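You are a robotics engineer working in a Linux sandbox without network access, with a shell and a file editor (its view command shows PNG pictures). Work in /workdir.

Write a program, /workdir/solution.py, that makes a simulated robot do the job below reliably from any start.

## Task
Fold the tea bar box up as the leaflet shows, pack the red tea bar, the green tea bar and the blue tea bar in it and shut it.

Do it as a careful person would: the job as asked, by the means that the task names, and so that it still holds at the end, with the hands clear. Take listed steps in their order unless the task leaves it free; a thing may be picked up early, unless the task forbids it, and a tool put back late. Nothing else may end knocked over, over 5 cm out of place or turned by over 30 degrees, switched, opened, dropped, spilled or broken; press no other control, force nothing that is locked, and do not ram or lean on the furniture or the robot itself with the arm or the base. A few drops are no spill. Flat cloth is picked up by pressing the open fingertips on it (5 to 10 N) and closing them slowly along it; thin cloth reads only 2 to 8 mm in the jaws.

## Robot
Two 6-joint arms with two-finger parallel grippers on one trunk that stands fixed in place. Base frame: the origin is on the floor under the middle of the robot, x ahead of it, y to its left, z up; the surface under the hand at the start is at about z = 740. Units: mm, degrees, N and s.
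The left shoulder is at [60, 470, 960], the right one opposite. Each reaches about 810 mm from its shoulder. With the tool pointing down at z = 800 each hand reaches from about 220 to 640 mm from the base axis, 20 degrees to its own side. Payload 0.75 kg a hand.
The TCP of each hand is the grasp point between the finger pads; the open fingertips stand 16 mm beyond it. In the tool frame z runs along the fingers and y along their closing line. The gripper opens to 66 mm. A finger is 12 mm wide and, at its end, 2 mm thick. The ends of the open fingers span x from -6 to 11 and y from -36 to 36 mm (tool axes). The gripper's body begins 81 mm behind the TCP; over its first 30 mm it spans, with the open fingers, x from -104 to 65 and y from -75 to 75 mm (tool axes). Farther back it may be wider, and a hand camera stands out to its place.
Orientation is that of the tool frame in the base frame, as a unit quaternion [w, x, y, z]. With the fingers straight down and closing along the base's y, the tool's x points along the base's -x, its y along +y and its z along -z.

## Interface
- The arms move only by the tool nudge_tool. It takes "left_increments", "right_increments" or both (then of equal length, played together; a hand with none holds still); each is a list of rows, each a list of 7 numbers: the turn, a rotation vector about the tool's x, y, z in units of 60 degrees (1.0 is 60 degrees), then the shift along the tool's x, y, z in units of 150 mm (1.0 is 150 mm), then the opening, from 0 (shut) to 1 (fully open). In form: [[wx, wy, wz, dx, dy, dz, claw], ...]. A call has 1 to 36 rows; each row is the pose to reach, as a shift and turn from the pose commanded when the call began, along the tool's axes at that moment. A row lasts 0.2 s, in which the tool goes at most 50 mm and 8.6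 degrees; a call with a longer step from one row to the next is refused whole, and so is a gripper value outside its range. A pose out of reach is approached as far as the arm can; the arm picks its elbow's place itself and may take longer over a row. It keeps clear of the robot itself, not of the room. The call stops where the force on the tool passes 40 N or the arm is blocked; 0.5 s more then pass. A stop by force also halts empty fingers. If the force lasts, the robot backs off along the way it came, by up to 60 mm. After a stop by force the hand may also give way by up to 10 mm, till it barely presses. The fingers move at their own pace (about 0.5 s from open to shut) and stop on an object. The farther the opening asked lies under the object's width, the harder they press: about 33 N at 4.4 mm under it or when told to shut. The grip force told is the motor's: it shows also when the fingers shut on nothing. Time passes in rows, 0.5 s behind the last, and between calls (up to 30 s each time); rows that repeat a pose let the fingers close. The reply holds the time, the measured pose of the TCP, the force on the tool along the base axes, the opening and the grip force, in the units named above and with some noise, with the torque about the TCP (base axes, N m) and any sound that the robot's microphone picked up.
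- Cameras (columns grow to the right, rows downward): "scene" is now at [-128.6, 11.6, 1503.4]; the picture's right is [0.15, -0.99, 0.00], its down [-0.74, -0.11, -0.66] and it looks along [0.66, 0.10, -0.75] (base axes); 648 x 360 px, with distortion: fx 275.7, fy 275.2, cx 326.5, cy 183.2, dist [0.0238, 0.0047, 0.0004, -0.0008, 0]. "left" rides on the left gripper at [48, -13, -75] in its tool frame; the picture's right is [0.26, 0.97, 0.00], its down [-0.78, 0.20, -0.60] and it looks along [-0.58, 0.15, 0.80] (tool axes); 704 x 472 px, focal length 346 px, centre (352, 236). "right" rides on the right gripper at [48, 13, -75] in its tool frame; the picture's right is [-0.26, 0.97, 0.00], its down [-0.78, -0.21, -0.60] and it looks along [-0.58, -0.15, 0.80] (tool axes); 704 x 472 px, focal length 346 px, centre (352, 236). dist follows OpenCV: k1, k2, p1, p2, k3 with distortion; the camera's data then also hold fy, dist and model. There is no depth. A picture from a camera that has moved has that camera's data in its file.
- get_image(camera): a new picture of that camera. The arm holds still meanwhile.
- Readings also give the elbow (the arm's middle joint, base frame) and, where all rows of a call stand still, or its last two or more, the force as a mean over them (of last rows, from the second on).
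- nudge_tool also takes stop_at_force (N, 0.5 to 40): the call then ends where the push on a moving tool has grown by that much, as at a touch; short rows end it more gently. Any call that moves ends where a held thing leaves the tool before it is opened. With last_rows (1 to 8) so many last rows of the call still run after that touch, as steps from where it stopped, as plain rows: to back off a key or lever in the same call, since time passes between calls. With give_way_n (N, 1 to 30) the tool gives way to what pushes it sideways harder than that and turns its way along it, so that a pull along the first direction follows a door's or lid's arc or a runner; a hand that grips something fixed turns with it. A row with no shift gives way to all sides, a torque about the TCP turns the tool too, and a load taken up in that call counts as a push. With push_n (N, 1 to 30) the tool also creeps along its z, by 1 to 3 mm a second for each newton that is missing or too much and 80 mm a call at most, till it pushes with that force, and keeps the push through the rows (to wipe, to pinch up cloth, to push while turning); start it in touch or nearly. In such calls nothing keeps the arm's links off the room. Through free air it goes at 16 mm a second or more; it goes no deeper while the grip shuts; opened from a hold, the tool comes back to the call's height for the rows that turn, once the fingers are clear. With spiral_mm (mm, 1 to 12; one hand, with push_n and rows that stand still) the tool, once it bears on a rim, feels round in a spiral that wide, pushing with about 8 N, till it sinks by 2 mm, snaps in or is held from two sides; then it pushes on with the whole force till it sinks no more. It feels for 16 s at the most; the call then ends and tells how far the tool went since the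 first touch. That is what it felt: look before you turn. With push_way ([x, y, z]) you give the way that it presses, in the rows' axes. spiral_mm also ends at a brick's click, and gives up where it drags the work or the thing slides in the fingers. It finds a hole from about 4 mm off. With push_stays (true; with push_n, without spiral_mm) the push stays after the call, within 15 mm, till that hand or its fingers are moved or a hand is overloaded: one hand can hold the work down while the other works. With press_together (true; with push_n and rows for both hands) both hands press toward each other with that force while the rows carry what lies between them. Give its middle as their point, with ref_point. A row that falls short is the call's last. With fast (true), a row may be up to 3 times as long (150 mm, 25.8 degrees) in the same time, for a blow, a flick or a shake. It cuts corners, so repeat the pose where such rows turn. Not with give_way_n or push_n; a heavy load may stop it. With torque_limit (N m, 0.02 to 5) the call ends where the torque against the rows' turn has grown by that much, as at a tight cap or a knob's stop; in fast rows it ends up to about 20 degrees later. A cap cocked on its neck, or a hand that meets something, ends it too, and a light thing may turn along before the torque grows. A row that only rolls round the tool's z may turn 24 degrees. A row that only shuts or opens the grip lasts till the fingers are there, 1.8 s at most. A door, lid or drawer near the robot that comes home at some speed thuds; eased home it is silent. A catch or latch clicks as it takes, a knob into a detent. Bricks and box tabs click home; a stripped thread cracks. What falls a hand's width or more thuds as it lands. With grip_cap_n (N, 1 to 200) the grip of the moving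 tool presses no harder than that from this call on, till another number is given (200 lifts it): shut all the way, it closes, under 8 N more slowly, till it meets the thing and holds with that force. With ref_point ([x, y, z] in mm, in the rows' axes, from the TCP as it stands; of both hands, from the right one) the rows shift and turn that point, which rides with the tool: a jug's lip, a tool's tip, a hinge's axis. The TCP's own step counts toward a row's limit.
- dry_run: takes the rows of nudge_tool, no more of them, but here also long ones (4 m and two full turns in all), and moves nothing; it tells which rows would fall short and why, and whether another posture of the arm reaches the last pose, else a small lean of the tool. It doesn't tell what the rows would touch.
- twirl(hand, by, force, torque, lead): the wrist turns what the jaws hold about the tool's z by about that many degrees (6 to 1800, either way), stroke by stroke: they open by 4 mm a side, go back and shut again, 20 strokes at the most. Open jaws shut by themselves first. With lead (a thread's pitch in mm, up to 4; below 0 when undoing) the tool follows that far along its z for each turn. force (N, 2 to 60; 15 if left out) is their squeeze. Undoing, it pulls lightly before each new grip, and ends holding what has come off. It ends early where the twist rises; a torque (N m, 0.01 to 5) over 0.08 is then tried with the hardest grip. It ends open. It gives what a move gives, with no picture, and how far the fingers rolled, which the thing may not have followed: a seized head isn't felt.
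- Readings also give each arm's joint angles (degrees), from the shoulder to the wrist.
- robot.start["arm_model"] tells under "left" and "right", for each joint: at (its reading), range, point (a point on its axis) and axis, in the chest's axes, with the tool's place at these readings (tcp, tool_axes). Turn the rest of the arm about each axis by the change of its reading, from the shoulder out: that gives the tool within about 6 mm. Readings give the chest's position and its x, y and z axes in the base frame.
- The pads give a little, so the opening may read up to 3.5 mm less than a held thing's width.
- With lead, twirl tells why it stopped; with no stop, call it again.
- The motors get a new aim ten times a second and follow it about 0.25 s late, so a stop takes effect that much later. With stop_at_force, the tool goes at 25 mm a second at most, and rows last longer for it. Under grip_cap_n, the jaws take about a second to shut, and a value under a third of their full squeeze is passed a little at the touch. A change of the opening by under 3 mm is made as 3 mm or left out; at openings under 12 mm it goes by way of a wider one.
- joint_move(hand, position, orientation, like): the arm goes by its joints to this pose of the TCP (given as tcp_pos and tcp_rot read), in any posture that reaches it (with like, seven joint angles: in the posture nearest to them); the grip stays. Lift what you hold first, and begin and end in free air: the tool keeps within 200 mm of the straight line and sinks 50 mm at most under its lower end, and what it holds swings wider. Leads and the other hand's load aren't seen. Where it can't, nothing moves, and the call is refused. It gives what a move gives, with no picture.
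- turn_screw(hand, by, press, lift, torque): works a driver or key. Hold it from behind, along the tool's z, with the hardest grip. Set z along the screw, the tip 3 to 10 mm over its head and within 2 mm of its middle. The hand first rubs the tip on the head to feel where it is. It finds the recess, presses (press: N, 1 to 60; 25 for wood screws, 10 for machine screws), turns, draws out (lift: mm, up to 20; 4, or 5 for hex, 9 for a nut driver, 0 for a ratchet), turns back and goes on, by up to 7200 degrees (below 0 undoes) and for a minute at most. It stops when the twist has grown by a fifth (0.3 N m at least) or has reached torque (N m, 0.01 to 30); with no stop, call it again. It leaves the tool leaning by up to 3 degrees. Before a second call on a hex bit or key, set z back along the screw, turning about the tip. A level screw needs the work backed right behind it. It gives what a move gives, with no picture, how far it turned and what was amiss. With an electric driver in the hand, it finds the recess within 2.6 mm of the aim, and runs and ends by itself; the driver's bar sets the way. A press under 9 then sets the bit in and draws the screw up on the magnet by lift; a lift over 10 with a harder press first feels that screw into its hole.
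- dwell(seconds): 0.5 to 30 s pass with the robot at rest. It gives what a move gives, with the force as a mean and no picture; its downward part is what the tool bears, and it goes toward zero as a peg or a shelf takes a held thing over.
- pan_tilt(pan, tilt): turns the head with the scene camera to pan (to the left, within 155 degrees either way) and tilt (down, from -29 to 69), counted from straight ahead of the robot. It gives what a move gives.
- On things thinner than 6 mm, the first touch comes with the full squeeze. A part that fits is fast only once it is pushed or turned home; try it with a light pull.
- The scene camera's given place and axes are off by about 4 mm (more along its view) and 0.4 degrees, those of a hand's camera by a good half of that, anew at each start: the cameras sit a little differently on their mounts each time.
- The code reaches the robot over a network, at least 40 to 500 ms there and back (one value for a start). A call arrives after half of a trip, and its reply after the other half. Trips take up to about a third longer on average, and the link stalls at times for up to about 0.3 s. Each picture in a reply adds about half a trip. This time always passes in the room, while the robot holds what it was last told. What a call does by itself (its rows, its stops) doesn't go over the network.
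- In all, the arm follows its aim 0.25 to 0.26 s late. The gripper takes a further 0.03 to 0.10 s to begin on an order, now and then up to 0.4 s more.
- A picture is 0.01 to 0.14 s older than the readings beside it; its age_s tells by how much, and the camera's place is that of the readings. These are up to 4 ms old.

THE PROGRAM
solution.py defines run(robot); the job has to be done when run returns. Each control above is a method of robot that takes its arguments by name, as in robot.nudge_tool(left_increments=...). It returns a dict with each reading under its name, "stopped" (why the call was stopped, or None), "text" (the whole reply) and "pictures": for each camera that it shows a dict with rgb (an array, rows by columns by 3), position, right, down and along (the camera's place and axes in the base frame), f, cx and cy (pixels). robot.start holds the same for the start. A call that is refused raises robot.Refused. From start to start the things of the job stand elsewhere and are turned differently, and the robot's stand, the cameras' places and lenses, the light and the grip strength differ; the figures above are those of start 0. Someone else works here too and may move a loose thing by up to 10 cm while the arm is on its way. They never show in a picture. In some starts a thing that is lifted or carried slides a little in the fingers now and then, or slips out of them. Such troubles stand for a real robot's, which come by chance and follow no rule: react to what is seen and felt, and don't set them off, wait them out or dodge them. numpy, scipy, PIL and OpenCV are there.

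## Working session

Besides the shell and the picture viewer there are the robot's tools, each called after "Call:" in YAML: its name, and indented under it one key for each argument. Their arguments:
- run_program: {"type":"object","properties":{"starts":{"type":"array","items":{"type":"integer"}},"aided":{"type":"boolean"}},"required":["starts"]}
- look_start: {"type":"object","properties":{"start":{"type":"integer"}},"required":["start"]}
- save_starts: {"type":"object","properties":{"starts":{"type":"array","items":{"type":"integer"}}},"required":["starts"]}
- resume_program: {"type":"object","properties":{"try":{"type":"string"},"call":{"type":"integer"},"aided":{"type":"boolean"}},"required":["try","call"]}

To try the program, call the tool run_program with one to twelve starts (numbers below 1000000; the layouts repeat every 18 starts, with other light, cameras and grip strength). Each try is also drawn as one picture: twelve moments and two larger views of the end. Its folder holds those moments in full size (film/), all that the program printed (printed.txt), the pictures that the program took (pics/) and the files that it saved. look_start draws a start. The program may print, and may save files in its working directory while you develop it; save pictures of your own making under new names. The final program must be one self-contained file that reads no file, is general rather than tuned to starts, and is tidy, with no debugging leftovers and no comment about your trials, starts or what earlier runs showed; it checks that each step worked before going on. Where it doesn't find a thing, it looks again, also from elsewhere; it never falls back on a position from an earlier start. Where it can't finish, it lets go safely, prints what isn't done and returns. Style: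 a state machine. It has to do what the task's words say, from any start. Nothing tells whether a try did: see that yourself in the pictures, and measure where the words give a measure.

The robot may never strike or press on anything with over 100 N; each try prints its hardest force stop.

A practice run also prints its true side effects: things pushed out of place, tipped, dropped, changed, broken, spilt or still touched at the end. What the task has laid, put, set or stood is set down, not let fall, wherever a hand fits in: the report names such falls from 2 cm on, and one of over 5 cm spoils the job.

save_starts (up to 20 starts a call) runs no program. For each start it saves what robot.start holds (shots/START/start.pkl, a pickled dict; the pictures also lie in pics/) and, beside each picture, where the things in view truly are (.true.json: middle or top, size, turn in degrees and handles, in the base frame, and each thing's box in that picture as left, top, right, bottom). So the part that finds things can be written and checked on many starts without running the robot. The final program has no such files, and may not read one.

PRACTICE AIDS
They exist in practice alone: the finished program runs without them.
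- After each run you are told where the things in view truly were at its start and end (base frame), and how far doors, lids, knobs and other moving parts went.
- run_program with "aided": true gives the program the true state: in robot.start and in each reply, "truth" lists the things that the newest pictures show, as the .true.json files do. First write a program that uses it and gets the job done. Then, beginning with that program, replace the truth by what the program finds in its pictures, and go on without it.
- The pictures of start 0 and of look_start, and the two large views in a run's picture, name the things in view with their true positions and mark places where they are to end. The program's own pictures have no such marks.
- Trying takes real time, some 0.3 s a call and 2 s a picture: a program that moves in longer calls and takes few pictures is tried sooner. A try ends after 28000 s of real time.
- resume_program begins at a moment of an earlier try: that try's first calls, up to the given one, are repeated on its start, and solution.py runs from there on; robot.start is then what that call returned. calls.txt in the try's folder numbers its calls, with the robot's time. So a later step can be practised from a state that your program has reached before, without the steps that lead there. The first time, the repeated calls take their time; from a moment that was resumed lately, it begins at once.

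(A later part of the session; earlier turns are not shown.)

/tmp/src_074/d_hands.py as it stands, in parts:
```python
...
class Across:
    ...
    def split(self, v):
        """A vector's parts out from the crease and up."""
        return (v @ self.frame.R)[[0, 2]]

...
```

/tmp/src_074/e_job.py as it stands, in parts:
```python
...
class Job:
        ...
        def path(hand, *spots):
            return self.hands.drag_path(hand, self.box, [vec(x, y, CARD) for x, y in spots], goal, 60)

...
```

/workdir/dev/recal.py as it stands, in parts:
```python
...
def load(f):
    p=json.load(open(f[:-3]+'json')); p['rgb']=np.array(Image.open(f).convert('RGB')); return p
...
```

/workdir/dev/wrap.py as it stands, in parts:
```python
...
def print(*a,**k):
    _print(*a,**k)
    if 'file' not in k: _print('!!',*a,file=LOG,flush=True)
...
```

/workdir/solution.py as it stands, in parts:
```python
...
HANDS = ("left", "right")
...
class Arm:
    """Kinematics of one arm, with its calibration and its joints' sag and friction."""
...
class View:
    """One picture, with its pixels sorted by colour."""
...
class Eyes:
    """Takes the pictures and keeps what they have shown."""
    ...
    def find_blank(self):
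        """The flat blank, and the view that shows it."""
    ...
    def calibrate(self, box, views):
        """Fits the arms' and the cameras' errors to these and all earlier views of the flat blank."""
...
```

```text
truly, at the start (base frame, mm): tea bar box middle [354.0, 104.0, 741.0], turned 27.0 degrees; tea bar middle [329.0, -138.0, 749.0], turned 1.0 degrees; tea bar box inside top [353.0, 106.0, 743.0], turned 27.0 degrees; tea bar middle [535.0, -184.0, 749.0], turned 46.0 degrees; tea bar middle [506.0, -79.0, 749.0], turned 65.0 degrees; tea bar box inner wall middle [419.0, -26.0, 741.0], turned to 0.0 degrees (shut 90.0, open 0.0); tea bar box left front ear middle [300.0, -31.0, 741.0], turned to -0.0 degrees (shut 90.0, open 0.0); tea bar box back wall middle [311.0, 189.0, 741.0], turned to -0.0 degrees (shut 90.0, open 0.0); tea bar box wall top middle [408.0, -3.0, 741.0], turned to -0.0 degrees (shut 90.0, open 0.0); tea bar box left back ear middle [214.0, 139.0, 741.0], turned to 0.0 degrees (shut 90.0, open 0.0); tea bar box front wall middle [396.0, 20.0, 741.0], turned to -0.0 degrees (shut 90.0, open 0.0); tea bar box left side middle [256.0, 55.0, 741.0], turned to 0.0 degrees (shut 90.0, open 0.0); tea bar box right back ear middle [409.0, 237.0, 741.0], turned to 0.0 degrees (shut 90.0, open 0.0); tea bar box lid middle [271.0, 268.0, 741.0], turned to -0.0 degrees (shut 90.0, open 0.0); tea bar box right side middle [451.0, 154.0, 741.0], turned to 0.0 degrees (shut 90.0, open 0.0); tea bar box right lid wing middle [358.0, 315.0, 741.0], turned to 0.0 degrees (shut 90.0, open 0.0)
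truly, at the end (base frame, mm): tea bar box middle [391.0, -52.0, 741.0], turned 0.0 degrees; tea bar box wall top middle [392.0, -120.0, 787.0], turned to 80.2 degrees (shut 90.0, open 0.0); tea bar box inner wall middle [392.0, -117.0, 766.0], turned to 98.8 degrees (shut 90.0, open 0.0); tea bar box lid flap middle [392.0, -112.0, 762.0], turned to 84.1 degrees (shut 90.0, open 0.0); tea bar box back wall middle [391.0, 21.0, 764.0], turned to 87.4 degrees (shut 90.0, open 0.0); tea bar box lid middle [391.0, -45.0, 783.0], turned to 95.5 degrees (shut 90.0, open 0.0); tea bar box right back ear middle [452.0, 17.0, 764.0], turned to 89.4 degrees (shut 90.0, open 0.0); tea bar box left side middle [305.0, -52.0, 764.0], turned to 90.6 degrees (shut 90.0, open 0.0); tea bar box right side middle [478.0, -52.0, 764.0], turned to 90.9 degrees (shut 90.0, open 0.0); tea bar box right lid wing middle [474.0, -47.0, 766.0], turned to 87.9 degrees (shut 90.0, open 0.0); leaflet middle [738.0, 231.0, 873.0], turned -81.0 degrees; seconds bin middle [780.0, -210.0, 770.0], turned -93.0 degrees
truly, parts that move: tea bar box inner wall turns from 90 (shut) to 0 (open) degrees: 0 at the start, 0 to 109 on the way, 98.8 at the end; tea bar box left front ear turns from 90 (shut) to 0 (open) degrees: -0 at the start, -75.8 to 155.5 on the way, 89.6 at the end; tea bar box back wall turns from 90 (shut) to 0 (open) degrees: -0 at the start, -0.2 to 90.8 on the way, 87.4 at the end; tea bar box wall top turns from 90 (shut) to 0 (open) degrees: -0 at the start, -0.1 to 98.3 on the way, 80.2 at the end; tea bar box left back ear turns from 90 (shut) to 0 (open) degrees: 0 at the start, -75.8 to 172 on the way, 89.4 at the end; tea bar box front wall turns from 90 (shut) to 0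 (open) degrees: -0 at the start, -0 to 91.5 on the way, 89.5 at the end; tea bar box left side turns from 90 (shut) to 0 (open) degrees: 0 at the start, 0 to 160.2 on the way, 90.6 at the end; tea bar box right back ear turns from 90 (shut) to 0 (open) degrees: 0 at the start, -70.9 to 172 on the way, 89.4 at the end
The box is folded, packed and shut.

start 340: the program ran to its end; ended at 692 s after 377 calls; force stops 0; side effects: none; picture: runs/074_start340/film.png
truly, at the start (base frame, mm): tea bar box middle [370.0, 164.0, 741.0], turned 16.0 degrees; tea bar middle [289.0, -91.0, 749.0], turned -22.0 degrees; tea bar box inside top [369.0, 166.0, 743.0], turned 16.0 degrees; tea bar middle [456.0, -192.0, 749.0], turned 135.0 degrees; tea bar middle [571.0, -163.0, 749.0], turned -160.0 degrees; tea bar box left side middle [265.0, 134.0, 741.0], turned to 0.0 degrees (shut 90.0, open 0.0); tea bar box front wall middle [396.0, 73.0, 741.0], turned to -0.0 degrees (shut 90.0, open 0.0); tea bar box left front ear middle [292.0, 41.0, 741.0], turned to -0.0 degrees (shut 90.0, open 0.0); tea bar box wall top middle [403.0, 49.0, 741.0], turned to -0.0 degrees (shut 90.0, open 0.0); tea bar box back wall middle [344.0, 255.0, 741.0], turned to -0.0 degrees (shut 90.0, open 0.0); tea bar box inner wall middle [410.0, 24.0, 741.0], turned to 0.0 degrees (shut 90.0, open 0.0); tea bar box left back ear middle [239.0, 224.0, 741.0], turned to 0.0 degrees (shut 90.0, open 0.0); tea bar box right side middle [475.0, 194.0, 741.0], turned to 0.0 degrees (shut 90.0, open 0.0); tea bar box right front ear middle [501.0, 101.0, 741.0], turned to -0.0 degrees (shut 90.0, open 0.0); tea bar box right back ear middle [448.0, 284.0, 741.0], turned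 to 0.0 degrees (shut 90.0, open 0.0); tea bar box lid middle [319.0, 340.0, 741.0], turned to 0.0 degrees (shut 90.0, open 0.0)
truly, at the end (base frame, mm): tea bar box middle [391.0, -49.0, 741.0], turned 3.0 degrees; tea bar box wall top middle [395.0, -117.0, 787.0], turned to 80.4 degrees (shut 90.0, open 0.0); tea bar box inner wall middle [394.0, -113.0, 765.0], turned to 98.6 degrees (shut 90.0, open 0.0); tea bar box lid flap middle [394.0, -109.0, 762.0], turned to 84.2 degrees (shut 90.0, open 0.0); tea bar box back wall middle [387.0, 24.0, 764.0], turned to 87.4 degrees (shut 90.0, open 0.0); tea bar box lid middle [390.0, -42.0, 783.0], turned to 95.4 degrees (shut 90.0, open 0.0); tea bar box right back ear middle [448.0, 23.0, 764.0], turned to 89.9 degrees (shut 90.0, open 0.0); tea bar box left side middle [304.0, -53.0, 764.0], turned to 89.7 degrees (shut 90.0, open 0.0); tea bar box right side middle [477.0, -44.0, 764.0], turned to 90.1 degrees (shut 90.0, open 0.0); tea bar box right lid wing middle [473.0, -39.0, 766.0], turned to 87.7 degrees (shut 90.0, open 0.0); leaflet middle [713.0, 246.0, 873.0], turned -80.0 degrees; seconds bin middle [830.0, -260.0, 770.0], turned -93.0 degrees
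truly, parts that move: tea bar box left side turns from 90 (shut) to 0 (open) degrees: 0 at the start, 0 to 160.3 on the way, 89.7 at the end; tea bar box front wall turns from 90 (shut) to 0 (open) degrees: -0 at the start, -0.1 to 91.8 on the way, 89.4 at the end; tea bar box left front ear turns from 90 (shut) to 0 (open) degrees: -0 at the start, -75.8 to 156.2 on the way, 89.6 at the end; tea bar box wall top turns from 90 (shut) to 0 (open) degrees: -0 at the start, -0 to 97.5 on the way, 80.4 at the end; tea bar box back wall turns from 90 (shut) to 0 (open) degrees: -0 at the start, -0.1 to 90.8 on the way, 87.4 at the end; tea bar box inner wall turns from 90 (shut) to 0 (open) degrees: 0 at the start, 0 to 109.3 on the way, 98.6 at the end; tea bar box left back ear turns from 90 (shut) to 0 (open) degrees: 0 at the start, -75.7 to 172 on the way, 91.7 at the end; tea bar box right side turns from 90 (shut) to 0 (open) degrees: 0 at the start, 0 to 159.6 on the way, 90.1 at the end
The box is folded, packed and shut.

start 341: the program ran to its end; ended at 759 s after 445 calls; force stops 0; side effects: none; picture: runs/074_start341/film.png
truly, at the start (base frame, mm): tea bar box middle [327.0, 184.0, 741.0], turned 22.0 degrees; tea bar middle [378.0, -71.0, 749.0], turned 102.0 degrees; tea bar box inside top [326.0, 185.0, 743.0], turned 22.0 degrees; tea bar middle [474.0, -131.0, 749.0], turned 55.0 degrees; tea bar middle [587.0, -91.0, 749.0], turned -147.0 degrees; tea bar box inner wall middle [381.0, 49.0, 741.0], turned to -0.0 degrees (shut 90.0, open 0.0); tea bar box left front ear middle [262.0, 54.0, 741.0], turned to -0.0 degrees (shut 90.0, open 0.0); tea bar box wall top middle [371.0, 72.0, 741.0], turned to -0.0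 degrees (shut 90.0, open 0.0); tea bar box front wall middle [362.0, 96.0, 741.0], turned to -0.0 degrees (shut 90.0, open 0.0); tea bar box left side middle [225.0, 143.0, 741.0], turned to 0.0 degrees (shut 90.0, open 0.0); tea bar box back wall middle [292.0, 271.0, 741.0], turned to -0.0 degrees (shut 90.0, open 0.0); tea bar box right side middle [428.0, 225.0, 741.0], turned to 0.0 degrees (shut 90.0, open 0.0); tea bar box right back ear middle [393.0, 311.0, 741.0], turned to 0.0 degrees (shut 90.0, open 0.0); tea bar box right front ear middle [464.0, 135.0, 741.0], turned to -0.0 degrees (shut 90.0, open 0.0); tea bar box lid middle [258.0, 354.0, 741.0], turned to -0.0 degrees (shut 90.0, open 0.0); tea bar box right lid wing middle [349.0, 393.0, 741.0], turned to 0.0 degrees (shut 90.0, open 0.0)
truly, at the end (base frame, mm): tea bar box middle [379.0, -50.0, 741.0], turned 1.0 degrees; tea bar box inside top [379.0, -48.0, 743.0], turned 1.0 degrees; tea bar box wall top middle [381.0, -118.0, 787.0], turned to 80.2 degrees (shut 90.0, open 0.0); tea bar box inner wall middle [381.0, -114.0, 766.0], turned to 98.7 degrees (shut 90.0, open 0.0); tea bar box lid flap middle [381.0, -110.0, 762.0], turned to 84.4 degrees (shut 90.0, open 0.0); tea bar box back wall middle [378.0, 23.0, 764.0], turned to 87.6 degrees (shut 90.0, open 0.0); tea bar box lid middle [379.0, -43.0, 783.0], turned to 95.3 degrees (shut 90.0, open 0.0); tea bar box right back ear middle [439.0, 20.0, 764.0], turned to 90.4 degrees (shut 90.0, open 0.0); tea bar box left side middle [293.0, -52.0, 764.0], turned to 89.8 degrees (shut 90.0, open 0.0); tea bar box right side middle [466.0, -48.0, 764.0], turned to 89.7 degrees (shut 90.0, open 0.0); tea bar box right lid wing middle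 [461.0, -43.0, 766.0], turned to 91.8 degrees (shut 90.0, open 0.0); leaflet middle [700.0, 237.0, 873.0], turned -101.0 degrees
truly, parts that move: tea bar box inner wall turns from 90 (shut) to 0 (open) degrees: -0 at the start, -0 to 109.7 on the way, 98.7 at the end; tea bar box left front ear turns from 90 (shut) to 0 (open) degrees: -0 at the start, -47.3 to 154.8 on the way, 89.6 at the end; tea bar box wall top turns from 90 (shut) to 0 (open) degrees: -0 at the start, -0.2 to 97.5 on the way, 80.2 at the end; tea bar box front wall turns from 90 (shut) to 0 (open) degrees: -0 at the start, -0.1 to 92 on the way, 89.4 at the end; tea bar box left side turns from 90 (shut) to 0 (open) degrees: 0 at the start, 0 to 152.8 on the way, 89.8 at the end; tea bar box back wall turns from 90 (shut) to 0 (open) degrees: -0 at the start, -0.1 to 90.7 on the way, 87.6 at the end; tea bar box right side turns from 90 (shut) to 0 (open) degrees: 0 at the start, 0 to 159.3 on the way, 89.7 at the end; tea bar box right back ear turns from 90 (shut) to 0 (open) degrees: 0 at the start, -71.6 to 170 on the way, 90.4 at the end
The green bar has slipped out of the jaws.
The blue bar has slipped out of the jaws.
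The box is folded, packed and shut.
```

```bash
cd /workdir; cmp solution.py <(cat /tmp/src_074/[a-e]_*.py) && echo same; ls runs/074_start328 runs/074_start328/pics | head -40; ls runs/074_start341/film runs/074_start341/pics | tail -30; cat dev/crop.py; cat dev/recal.py
```

```text
same
runs/074_start328:
calls.txt
film
film.png
pics
printed.txt
solution.py

runs/074_start328/pics:
000_left.json
000_left.png
000_right.json
000_right.png
000_scene.json
000_scene.png
005_scene.json
005_scene.png
007_left.json
007_left.png
010_left.json
010_left.png
012_left.json
012_left.png
016_right.json
016_right.png
018_right.json
018_right.png
021_right.json
021_right.png
029_scene.json
029_scene.png
031_left.json
031_left.png
034_left.json
034_left.png
036_left.json
036_left.png
040_right.json
040_right.png
042_right.json
346_scene.json
346_scene.png
350_scene.json
350_scene.png
352_right.json
352_right.png
372_scene.json
372_scene.png
374_right.json
374_right.png
386_scene.json
386_scene.png
388_right.json
388_right.png
406_scene.json
406_scene.png
415_scene.json
415_scene.png
417_right.json
417_right.png
428_scene.json
428_scene.png
430_right.json
430_right.png
447_scene.json
447_scene.png
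448_scene.json
448_scene.png
474_scene.json
474_scene.png
import sys,glob
from PIL import Image,ImageDraw
out=[]
for a in sys.argv[1:]:
    run,sel=a.split(':'); fs=sorted(glob.glob(f'runs/{run}/pics/*_scene.png'))
    if sel.startswith('-'): fs=fs[int(sel):]
    else: fs=[f for n in sel.split(',') for f in glob.glob(f'runs/{run}/pics/{int(n):03d}_*.png')]
    for f in fs:
        im=Image.open(f).convert('RGB')
        im=im.crop(eval(__import__("os").environ.get("C","265,145,405,250"))).resize((400,300),Image.LANCZOS) if 'scene' in f else im.resize((400,268))
        ImageDraw.Draw(im).text((3,3),run[-3:]+' '+f.split('/')[-1],fill=(255,255,0)); out.append(im)
m=Image.new('RGB',(1600,300*((len(out)+3)//4)))
for k,i in enumerate(out): m.paste(i,(k%4*400,k//4*300))
m.save('/tmp/m.png')
"""offline: rebuild the calibration of an unaided run from its pictures"""
import sys,glob,pickle,json,re,os
exec(''.join(open(f'/workdir/src/{f}.py').read() for f in('a_motion','b_things','c_vision','d_hands','e_job')))
from PIL import Image
np.set_printoptions(precision=1,suppress=True)
def load(f):
    p=json.load(open(f[:-3]+'json')); p['rgb']=np.array(Image.open(f).convert('RGB')); return p
def rebuild(run):
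    n=int(run.split('start')[1]); S=pickle.load(open(f'/workdir/shots/{n}/start.pkl','rb'))
    class R: start=S
    arms={h:Arm(S,h) for h in HANDS}; E=Eyes(R,arms)
    for a in arms.values(): a.q=Arm.EASY
    pics=sorted([f for f in glob.glob(f'/workdir/runs/{run}/pics/*.png') if '/000_' not in f],key=lambda f:int(os.path.basename(f).split('_')[0]))
    name=lambda f:f[:-4].split('_')[-1]
    view=lambda f:View(E.cameras[name(f)],load(f))
    E.look=lambda c:view(pics[0]); box,sc=E.find_blank()
    E.calibrate(box,[sc]+[view(f) for f in pics[1:7]])
    k=next(i for i in range(8,len(pics)) if name(pics[i])=='left'); E.look=lambda c:view(pics[k-1]); box,_=E.find_blank()
    E.calibrate(box,[view(f) for f in pics[k:k+9]])
    return E,arms,box,pics,view
```

```bash
cd /workdir; sed -n 1,194p src/c_vision.py
```

```text
# ------------------------------------------------------------------ seeing

Unknown = namedtuple("Unknown", "holder key expected spread")
Trace = namedtuple("Trace", "view thing owner points planes weight")

HEAD_TILT = 52
CLEAR_Y = -180.0  # the box is worked on to the left of this line
PLAN_STEP = 4.0
PLAN_X, PLAN_Y = np.arange(100, 840, PLAN_STEP), np.arange(-460, 800, PLAN_STEP)
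PLAN = np.stack(np.meshgrid(PLAN_X, PLAN_Y, [TABLE_Z], indexing="ij"), -1)[:, :, 0]
WORK_TOP = (abs(PLAN[..., 0] - 450) < 200) & (abs(PLAN[..., 1] - 100) < 450)


def sample(image, pixels):
    """An image's values between its pixels; 0 outside it."""
    u, v = np.moveaxis(pixels.astype(np.float32), -1, 0)
    return cv2.remap(image.astype(np.float32), u, v, cv2.INTER_LINEAR).reshape(u.shape + image.shape[2:])


def painted(size, polygons):
    """A mask of the given polygons."""
    mask = np.zeros(size, np.uint8)
    for polygon in polygons:
        cv2.fillPoly(mask, [np.round(np.clip(polygon, -3000, 3000) * 8).astype(np.int32)], 1, shift=3)
    return mask


def given_pose(picture):
    """Where a picture's data say that its camera was."""
    return Pose(picture["position"], turn(turn_of(np.array([picture[k] for k in ("right", "down", "along")]).T)))


class Camera:
    """What is known of a camera: how far it sits off its given place, and the table's tint in it."""

    def __init__(self, picture, arm=None):
        self.arm = arm
        self.seat = arm and arm.forward(arm.q).inverse() @ given_pose(picture)
        self.mount = np.zeros(6)
        self.tint = None

    def unknowns(self):
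        """Its mount's turn and shift and, on an arm, the errors of the joint readings."""
        found = [Unknown(self.mount, k, 0, s) for k, s in enumerate([0.35] * 3 + [3.0] * 3)]
        if self.arm:
            found += [Unknown(self.arm.offset, k, 0, s) for k, s in enumerate([1.0, 0.6, 0.6, 2.5, 2.0, 3.0])]
        return found


class View:
    """One picture, with its pixels sorted by colour."""

    def __init__(self, camera, picture):
        self.camera, arm = camera, camera.arm
        self.focal = vec(picture["f"], picture.get("fy", picture["f"]))
        self.centre = vec(picture["cx"], picture["cy"]) - 0.5
        self.distortion = picture.get("dist")
        self.given = given_pose(picture)
        self.q = arm and arm.inverse(self.given @ camera.seat.inverse(), arm.q, margin=-10)
        self.sort(cv2.GaussianBlur(picture["rgb"].astype(np.float32), (0, 0), 0.9 if arm else 0.6) + 4)

    def sort(self, rgb):
        """Sorts the pixels by their tint against the pale green of the table."""
        light, tint = rgb.mean(2), np.log(rgb[..., :2] / rgb[..., 1:])
        if self.camera.tint is None:
            top = sample(np.dstack([tint, light]), self.pixels(PLAN))[WORK_TOP]
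            top = top[(top[:, 0] < 0.01) & (top[:, 2] > 0.6 * np.percentile(top[:, 2], 95))]
            self.camera.tint = np.median(top[:, :2], 0)
        red, yellow = np.moveaxis(tint - self.camera.tint, 2, 0)
        greyness, bright = 0.435 * red - 0.9 * yellow, np.percentile(light, 85)
        self.light = light
        self.masks = {
            "table": (abs(red - 0.02) < 0.13) & (abs(yellow) < 0.14) & (greyness < 0.12) & (light > 0.3 * bright),
            "card": (abs(red - 0.38) < 0.22) & (abs(greyness + 0.07) < 0.17) & (light > 0.22 * bright),
            "dark": light < 0.5 * bright,
        }
        print_size = np.ones((9, 9) if self.camera.arm else (3, 3))
        for colour, mask in (("red", (red > 0.62) & (red > 6 * yellow + 0.3)),
                             ("green", (yellow - red > (0.19 if self.camera.arm else 0.26)) & (red < -0.1)),
                             ("blue", (yellow + red < -0.22) & (yellow < -0.23))):
            mask = (mask & (light > 0.18 * bright)).astype(np.uint8)
            self.masks[colour] = binary_fill_holes(cv2.morphologyEx(mask, cv2.MORPH_CLOSE, print_size))
        self.greenness = rgb[..., 1] * np.exp(self.camera.tint[0] + 0.31) - rgb[..., 0]

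    @property
    def tool(self):
        return self.camera.arm.forward(self.q + self.camera.arm.offset)

    @property
    def pose(self):
        mount = Pose(self.camera.mount[3:], turn(self.camera.mount[:3]))
        return self.tool @ mount @ self.camera.seat if self.camera.arm else self.given @ mount

    def pixels(self, points):
        local = self.pose.inverse() @ points
        p = np.clip(local[..., :2] / np.maximum(local[..., 2:], 1.0), -4, 4)
        if self.distortion is not None:
            k1, k2, p1, p2, k3 = self.distortion
            r, xy = (p * p).sum(-1, keepdims=True), p.prod(-1, keepdims=True)
            p = p * (1 + r * (k1 + r * (k2 + r * k3))) + 2 * xy * [p1, p2] + (r + 2 * p * p) * [p2, p1]
        return p * self.focal + self.centre

    def plan(self, image, height=0.0):
        """An image as seen from straight above, for things at that height over the table."""
        return sample(image, self.pixels(PLAN + height * Z))

    def shadow(self, thing):
        """The polygons of the table that a thing hides."""
        eye = self.pose.p
        for polygon in thing.shape.polygons(thing.frames()):
            yield (eye + (polygon - eye) * (eye[2] - TABLE_Z) / np.maximum(eye[2] - polygon[:, 2:], 10))[:, :2]

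    def cover(self, thing):
        """The pixels that a thing should cover."""
        polygons = list(thing.shape.polygons(thing.frames()))
        if not polygons:
            return np.zeros(self.light.shape, np.uint8)
        ends = np.cumsum([len(polygon) for polygon in polygons])[:-1]
        return painted(self.light.shape, np.split(self.pixels(np.concatenate(polygons)), ends))

    def contrast(self, colour):
        """The pixels inside a thing of that colour, those around it, and an image that rises from one to the other."""
        if colour == "card":
            return self.masks["card"], self.masks["table"], self.greenness
        if colour == "dark":
            return self.masks["dark"], ~self.masks["dark"], self.light
        inside = self.masks[colour]
        return inside, (self.masks["card"] | self.masks["table"]) & ~inside, 60.0 * ~inside

    def trace(self, thing, reach):
        """Pairs the points of a thing's outline with the edges seen up to `reach` mm from them."""
        eye, frames = self.pose, thing.frames()
        owner, local, along, outward = thing.shape.contour(frames, eye.p)
        points = placed(frames, owner, local)
        along, outward = (placed(frames, owner, local + way) - points for way in (along, outward))
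        across = np.cross(along, points - eye.p)
        across *= np.sign((across * outward).sum(1, keepdims=True)) / np.linalg.norm(across, axis=1, keepdims=True)
        grain = np.linalg.norm(points - eye.p, axis=1, keepdims=True) / self.focal[0]
        step = np.minimum(grain / 2, 0.75)
        margin, count = 8, int(reach / np.median(step))
        offsets = np.arange(-count - margin, count + margin + 1) * step
        pixels = self.pixels(points[:, None] + across[:, None] * offsets[..., None])
        inside, around, image = self.contrast(thing.colour)
        rise = np.gradient(gaussian_filter1d(sample(image, pixels), 1.5), axis=1)[:, margin:-margin]
        rise *= (sample(inside, pixels)[:, :-2 * margin] > 0.5) & (sample(around, pixels)[:, 2 * margin:] > 0.5)
        offsets = offsets[:, margin:-margin]
        best = np.argmax(rise * (1 - 0.5 * abs(offsets) / reach), 1)[:, None]
        seen = points + across * np.take_along_axis(offsets, best, 1)
        free = sample(self.cover(thing), self.pixels(points + across * np.maximum(5, 1.6 * grain))[None])[0] < 0.5
        good = free & (np.take_along_axis(rise, best, 1)[:, 0] > 1.0) & (abs(best[:, 0] - count) < count)
        planes = np.cross(along, seen - eye.p) @ eye.R
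        planes /= np.linalg.norm(planes, axis=1, keepdims=True)
        return Trace(self, thing, owner[good], local[good], planes[good], 1 / (0.5 + 0.4 * grain[good, 0]))


def placed(frames, owner, points):
    """Points given in their owners' frames, in the base frame."""
    R, p = np.array([frame.R for frame in frames]), np.array([frame.p for frame in frames])
    return np.einsum("nij,nj->ni", R[owner], points) + p[owner]


def misses(traces):
    """How far each traced point lies from its edge, in units of the error to be expected."""
    eyes = {view: view.pose.inverse() for view in {trace.view for trace in traces}}
    frames = {thing: thing.frames() for thing in {trace.thing for trace in traces}}
    return np.concatenate([((eyes[t.view] @ placed(frames[t.thing], t.owner, t.points)) * t.planes).sum(1) * t.weight
                           for t in traces])


def adjust(sightings, unknowns, reaches):
    """Changes the unknowns till the outlines of the things fit the views; returns how many points fit."""
    expected, spread = np.array([(u.expected, u.spread) for u in unknowns], float).T
    for reach in reaches:
        traces = [view.trace(thing, reach) for view, thing in sightings]
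        now, off = np.array([u.holder[u.key] for u in unknowns]), misses(traces)
        slopes = []
        for u, value in zip(unknowns, now):
            u.holder[u.key] = value + 0.02
            slopes.append((misses(traces) - off) / 0.02)
            u.holder[u.key] = value
        slopes, change = np.array(slopes), np.zeros(len(now))
        for scale in np.geomspace(reach, max(reach / 8, 0.8), 8):
            weighted = slopes * 0.25 / (1 + ((off + change @ slopes) / scale) ** 2) * min(1, 6 / reach) ** 2
            change = np.linalg.solve(weighted @ slopes.T + np.diag(spread ** -2),
                                     (expected - now) / spread ** 2 - weighted @ off)
        for u, value in zip(unknowns, now + change):
            u.holder[u.key] = value
    return int((abs(misses(traces)) < 1.5).sum())


def place_unknowns(thing, spread=30.0):
    return [Unknown(thing.place, k, thing.place[k], spread) for k in range(3)]
```

Call:
save_starts:
  starts: [328]

```text
shots/328: start.pkl, pics/000_scene.true.json, pics/000_right.true.json, pics/000_left.true.json
```

```bash
cd /workdir; python3 - <<'E'
import glob,os
from PIL import Image,ImageDraw
S=[324,326,327,329,331,332,333,336,338,340,341]
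m=Image.new('RGB',(1600,1350))
for k,s in enumerate(S):
    fs=sorted(glob.glob(f'runs/074_start{s}/pics/*_scene.png'),key=lambda f:int(os.path.basename(f).split('_')[0]))
    for j,f in enumerate(fs[-2:]):
        im=Image.open(f).convert('RGB').crop((290,150,400,243)).resize((266,225),Image.LANCZOS)
        ImageDraw.Draw(im).text((3,3),f'{s} '+os.path.basename(f),fill=(255,255,0)); m.paste(im,((k%3*2+j)*266,k//3*225))
m.crop((0,0,1600,900)).save('/tmp/ends.png')
E
python3 dev/crop.py 074_start328:5,7,10,12,16,18,21; cp /tmp/m.png /tmp/m328.png; grep -h -i -c "thud" runs/074_start3*/calls.txt runs/074_start3*/printed.txt | tr '\n' ' '
```

```text
0 0 0 0 0 0 0 0 0 0 0 0 0 0 0 0 0 0 0 0 0 0 0 0 
```

View /tmp/ends.png

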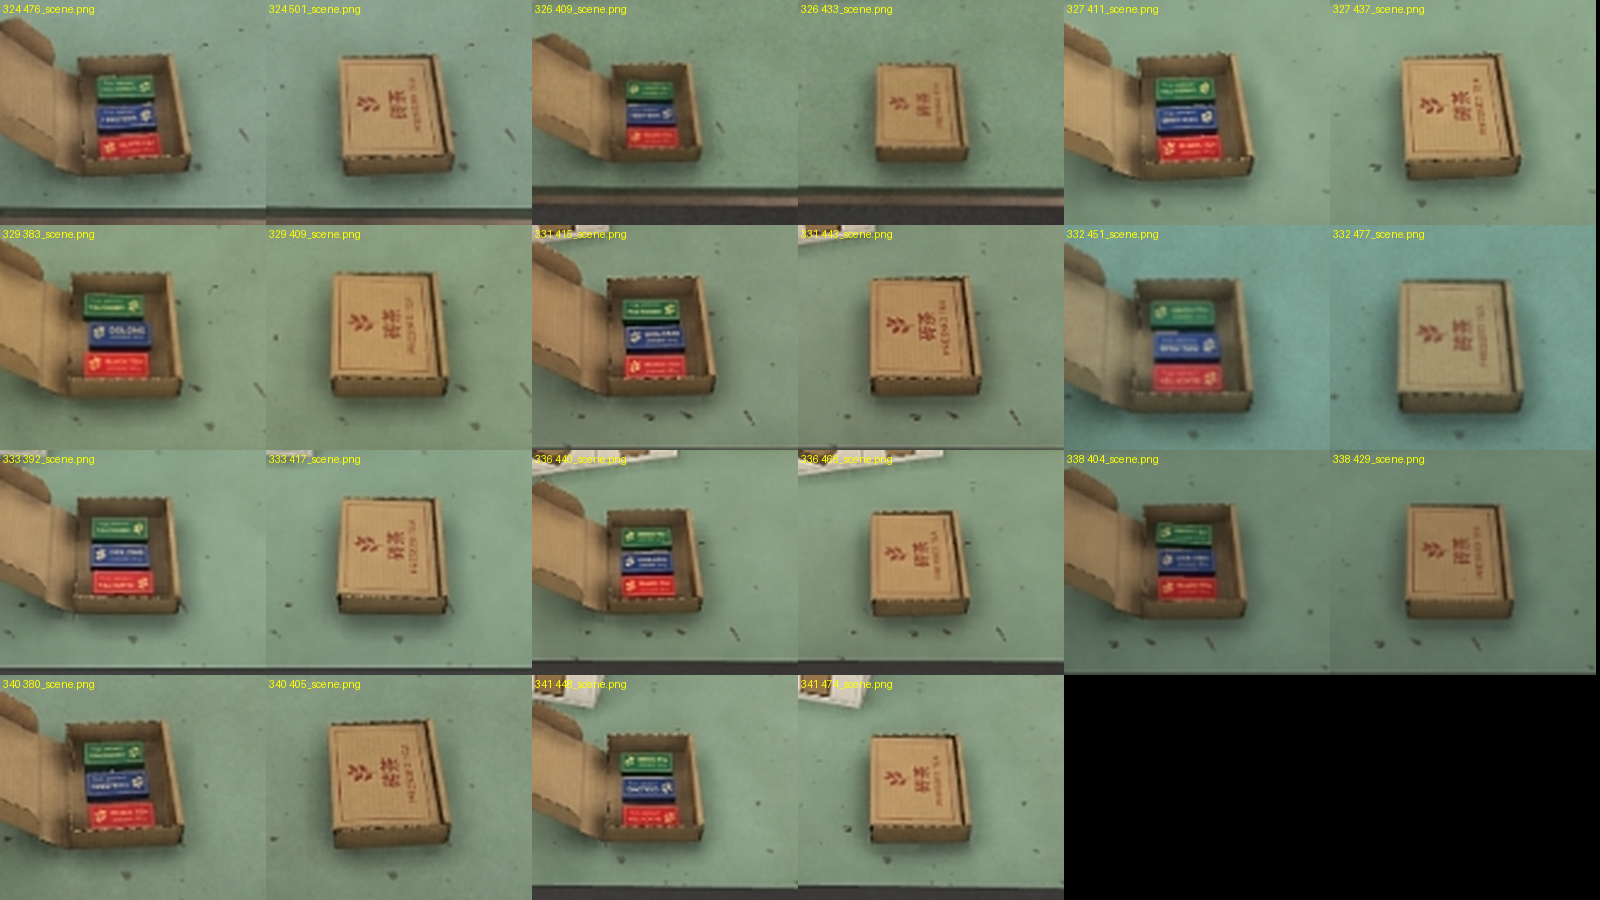

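View /tmp/m328.png

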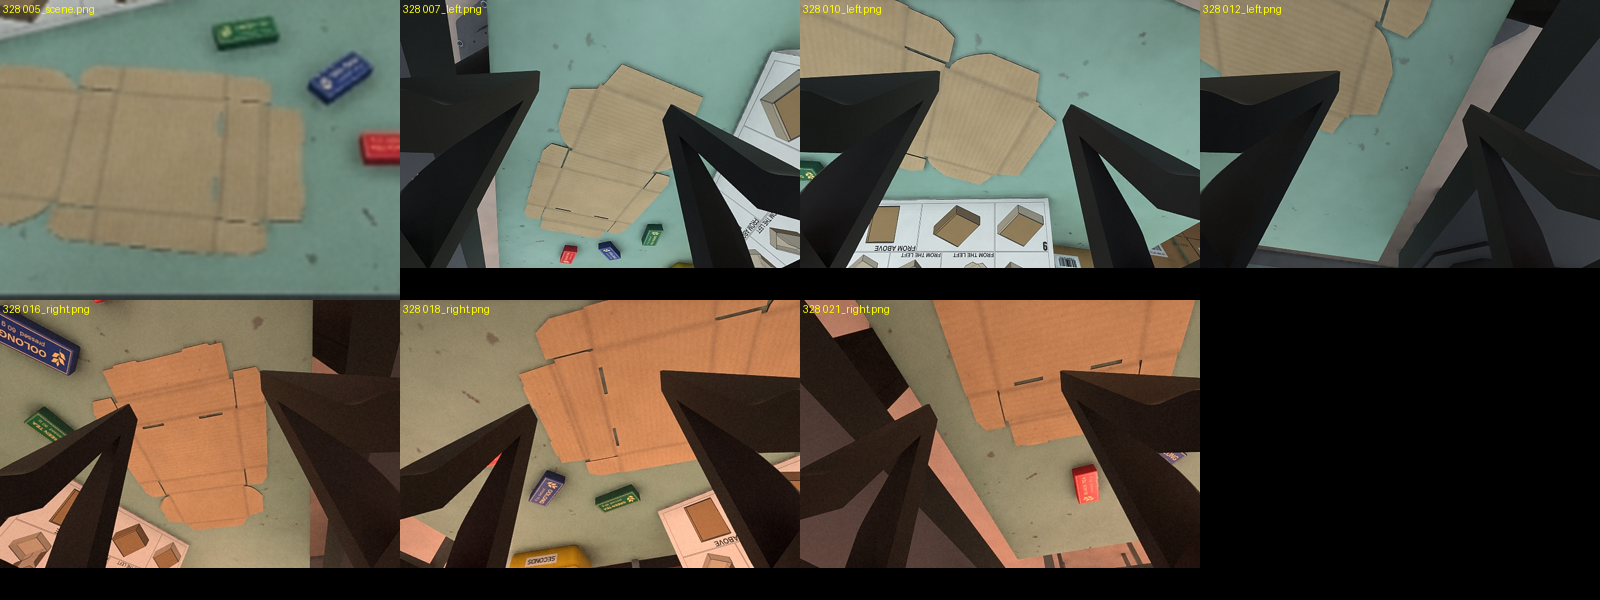

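```bash
cd /workdir; cat > /tmp/chk328.py <<'E'
exec(open('/workdir/dev/recal.py').read())
S=pickle.load(open('/workdir/shots/328/start.pkl','rb'))
class R: start=S
pics=sorted(f for f in glob.glob('/workdir/runs/074_start328/pics/*.png') if '/000_' not in f)[:7]
px=np.array(Image.open(pics[4]).convert('RGB')).astype(float)[20:60,250:400].reshape(-1,3).mean(0)+4
true=np.log(px[:2]/px[1:]); print('table tint in the right camera',np.round(true,3).tolist())
for given in (None,true):
    arms={h:Arm(S,h) for h in HANDS}; E=Eyes(R,arms); E.cameras['right'].tint=given
    for a in arms.values(): a.q=Arm.EASY
    view=lambda f:View(E.cameras[f[:-4].split('_')[-1]],load(f))
    E.look=lambda c:view(pics[0]); box,sc=E.find_blank(); V=[view(f) for f in pics[1:]]
    try: E.calibrate(box,[sc]+V); r='fits'
    except Trouble as t: r=t
    print('tint used',np.round(E.cameras['right'].tint,3).tolist(),'table share',[round(float(v.masks['table'].mean()),2) for v in V[3:]],r)
E
python3 /tmp/chk328.py; cmp solution.py runs/074_start328/solution.py && echo "solution.py is the tried one"; grep -n -E "open\(|pickle|truth" solution.py
```

```text
table tint in the right camera [0.09, 0.252]
tint used [-0.026000000536441803, 0.4749999940395355] table share [0.0, 0.0, 0.0] the right hand's pictures do not fit the flat box
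tint used [0.09, 0.252] table share [0.34, 0.33, 0.23] fits
solution.py is the tried one
```

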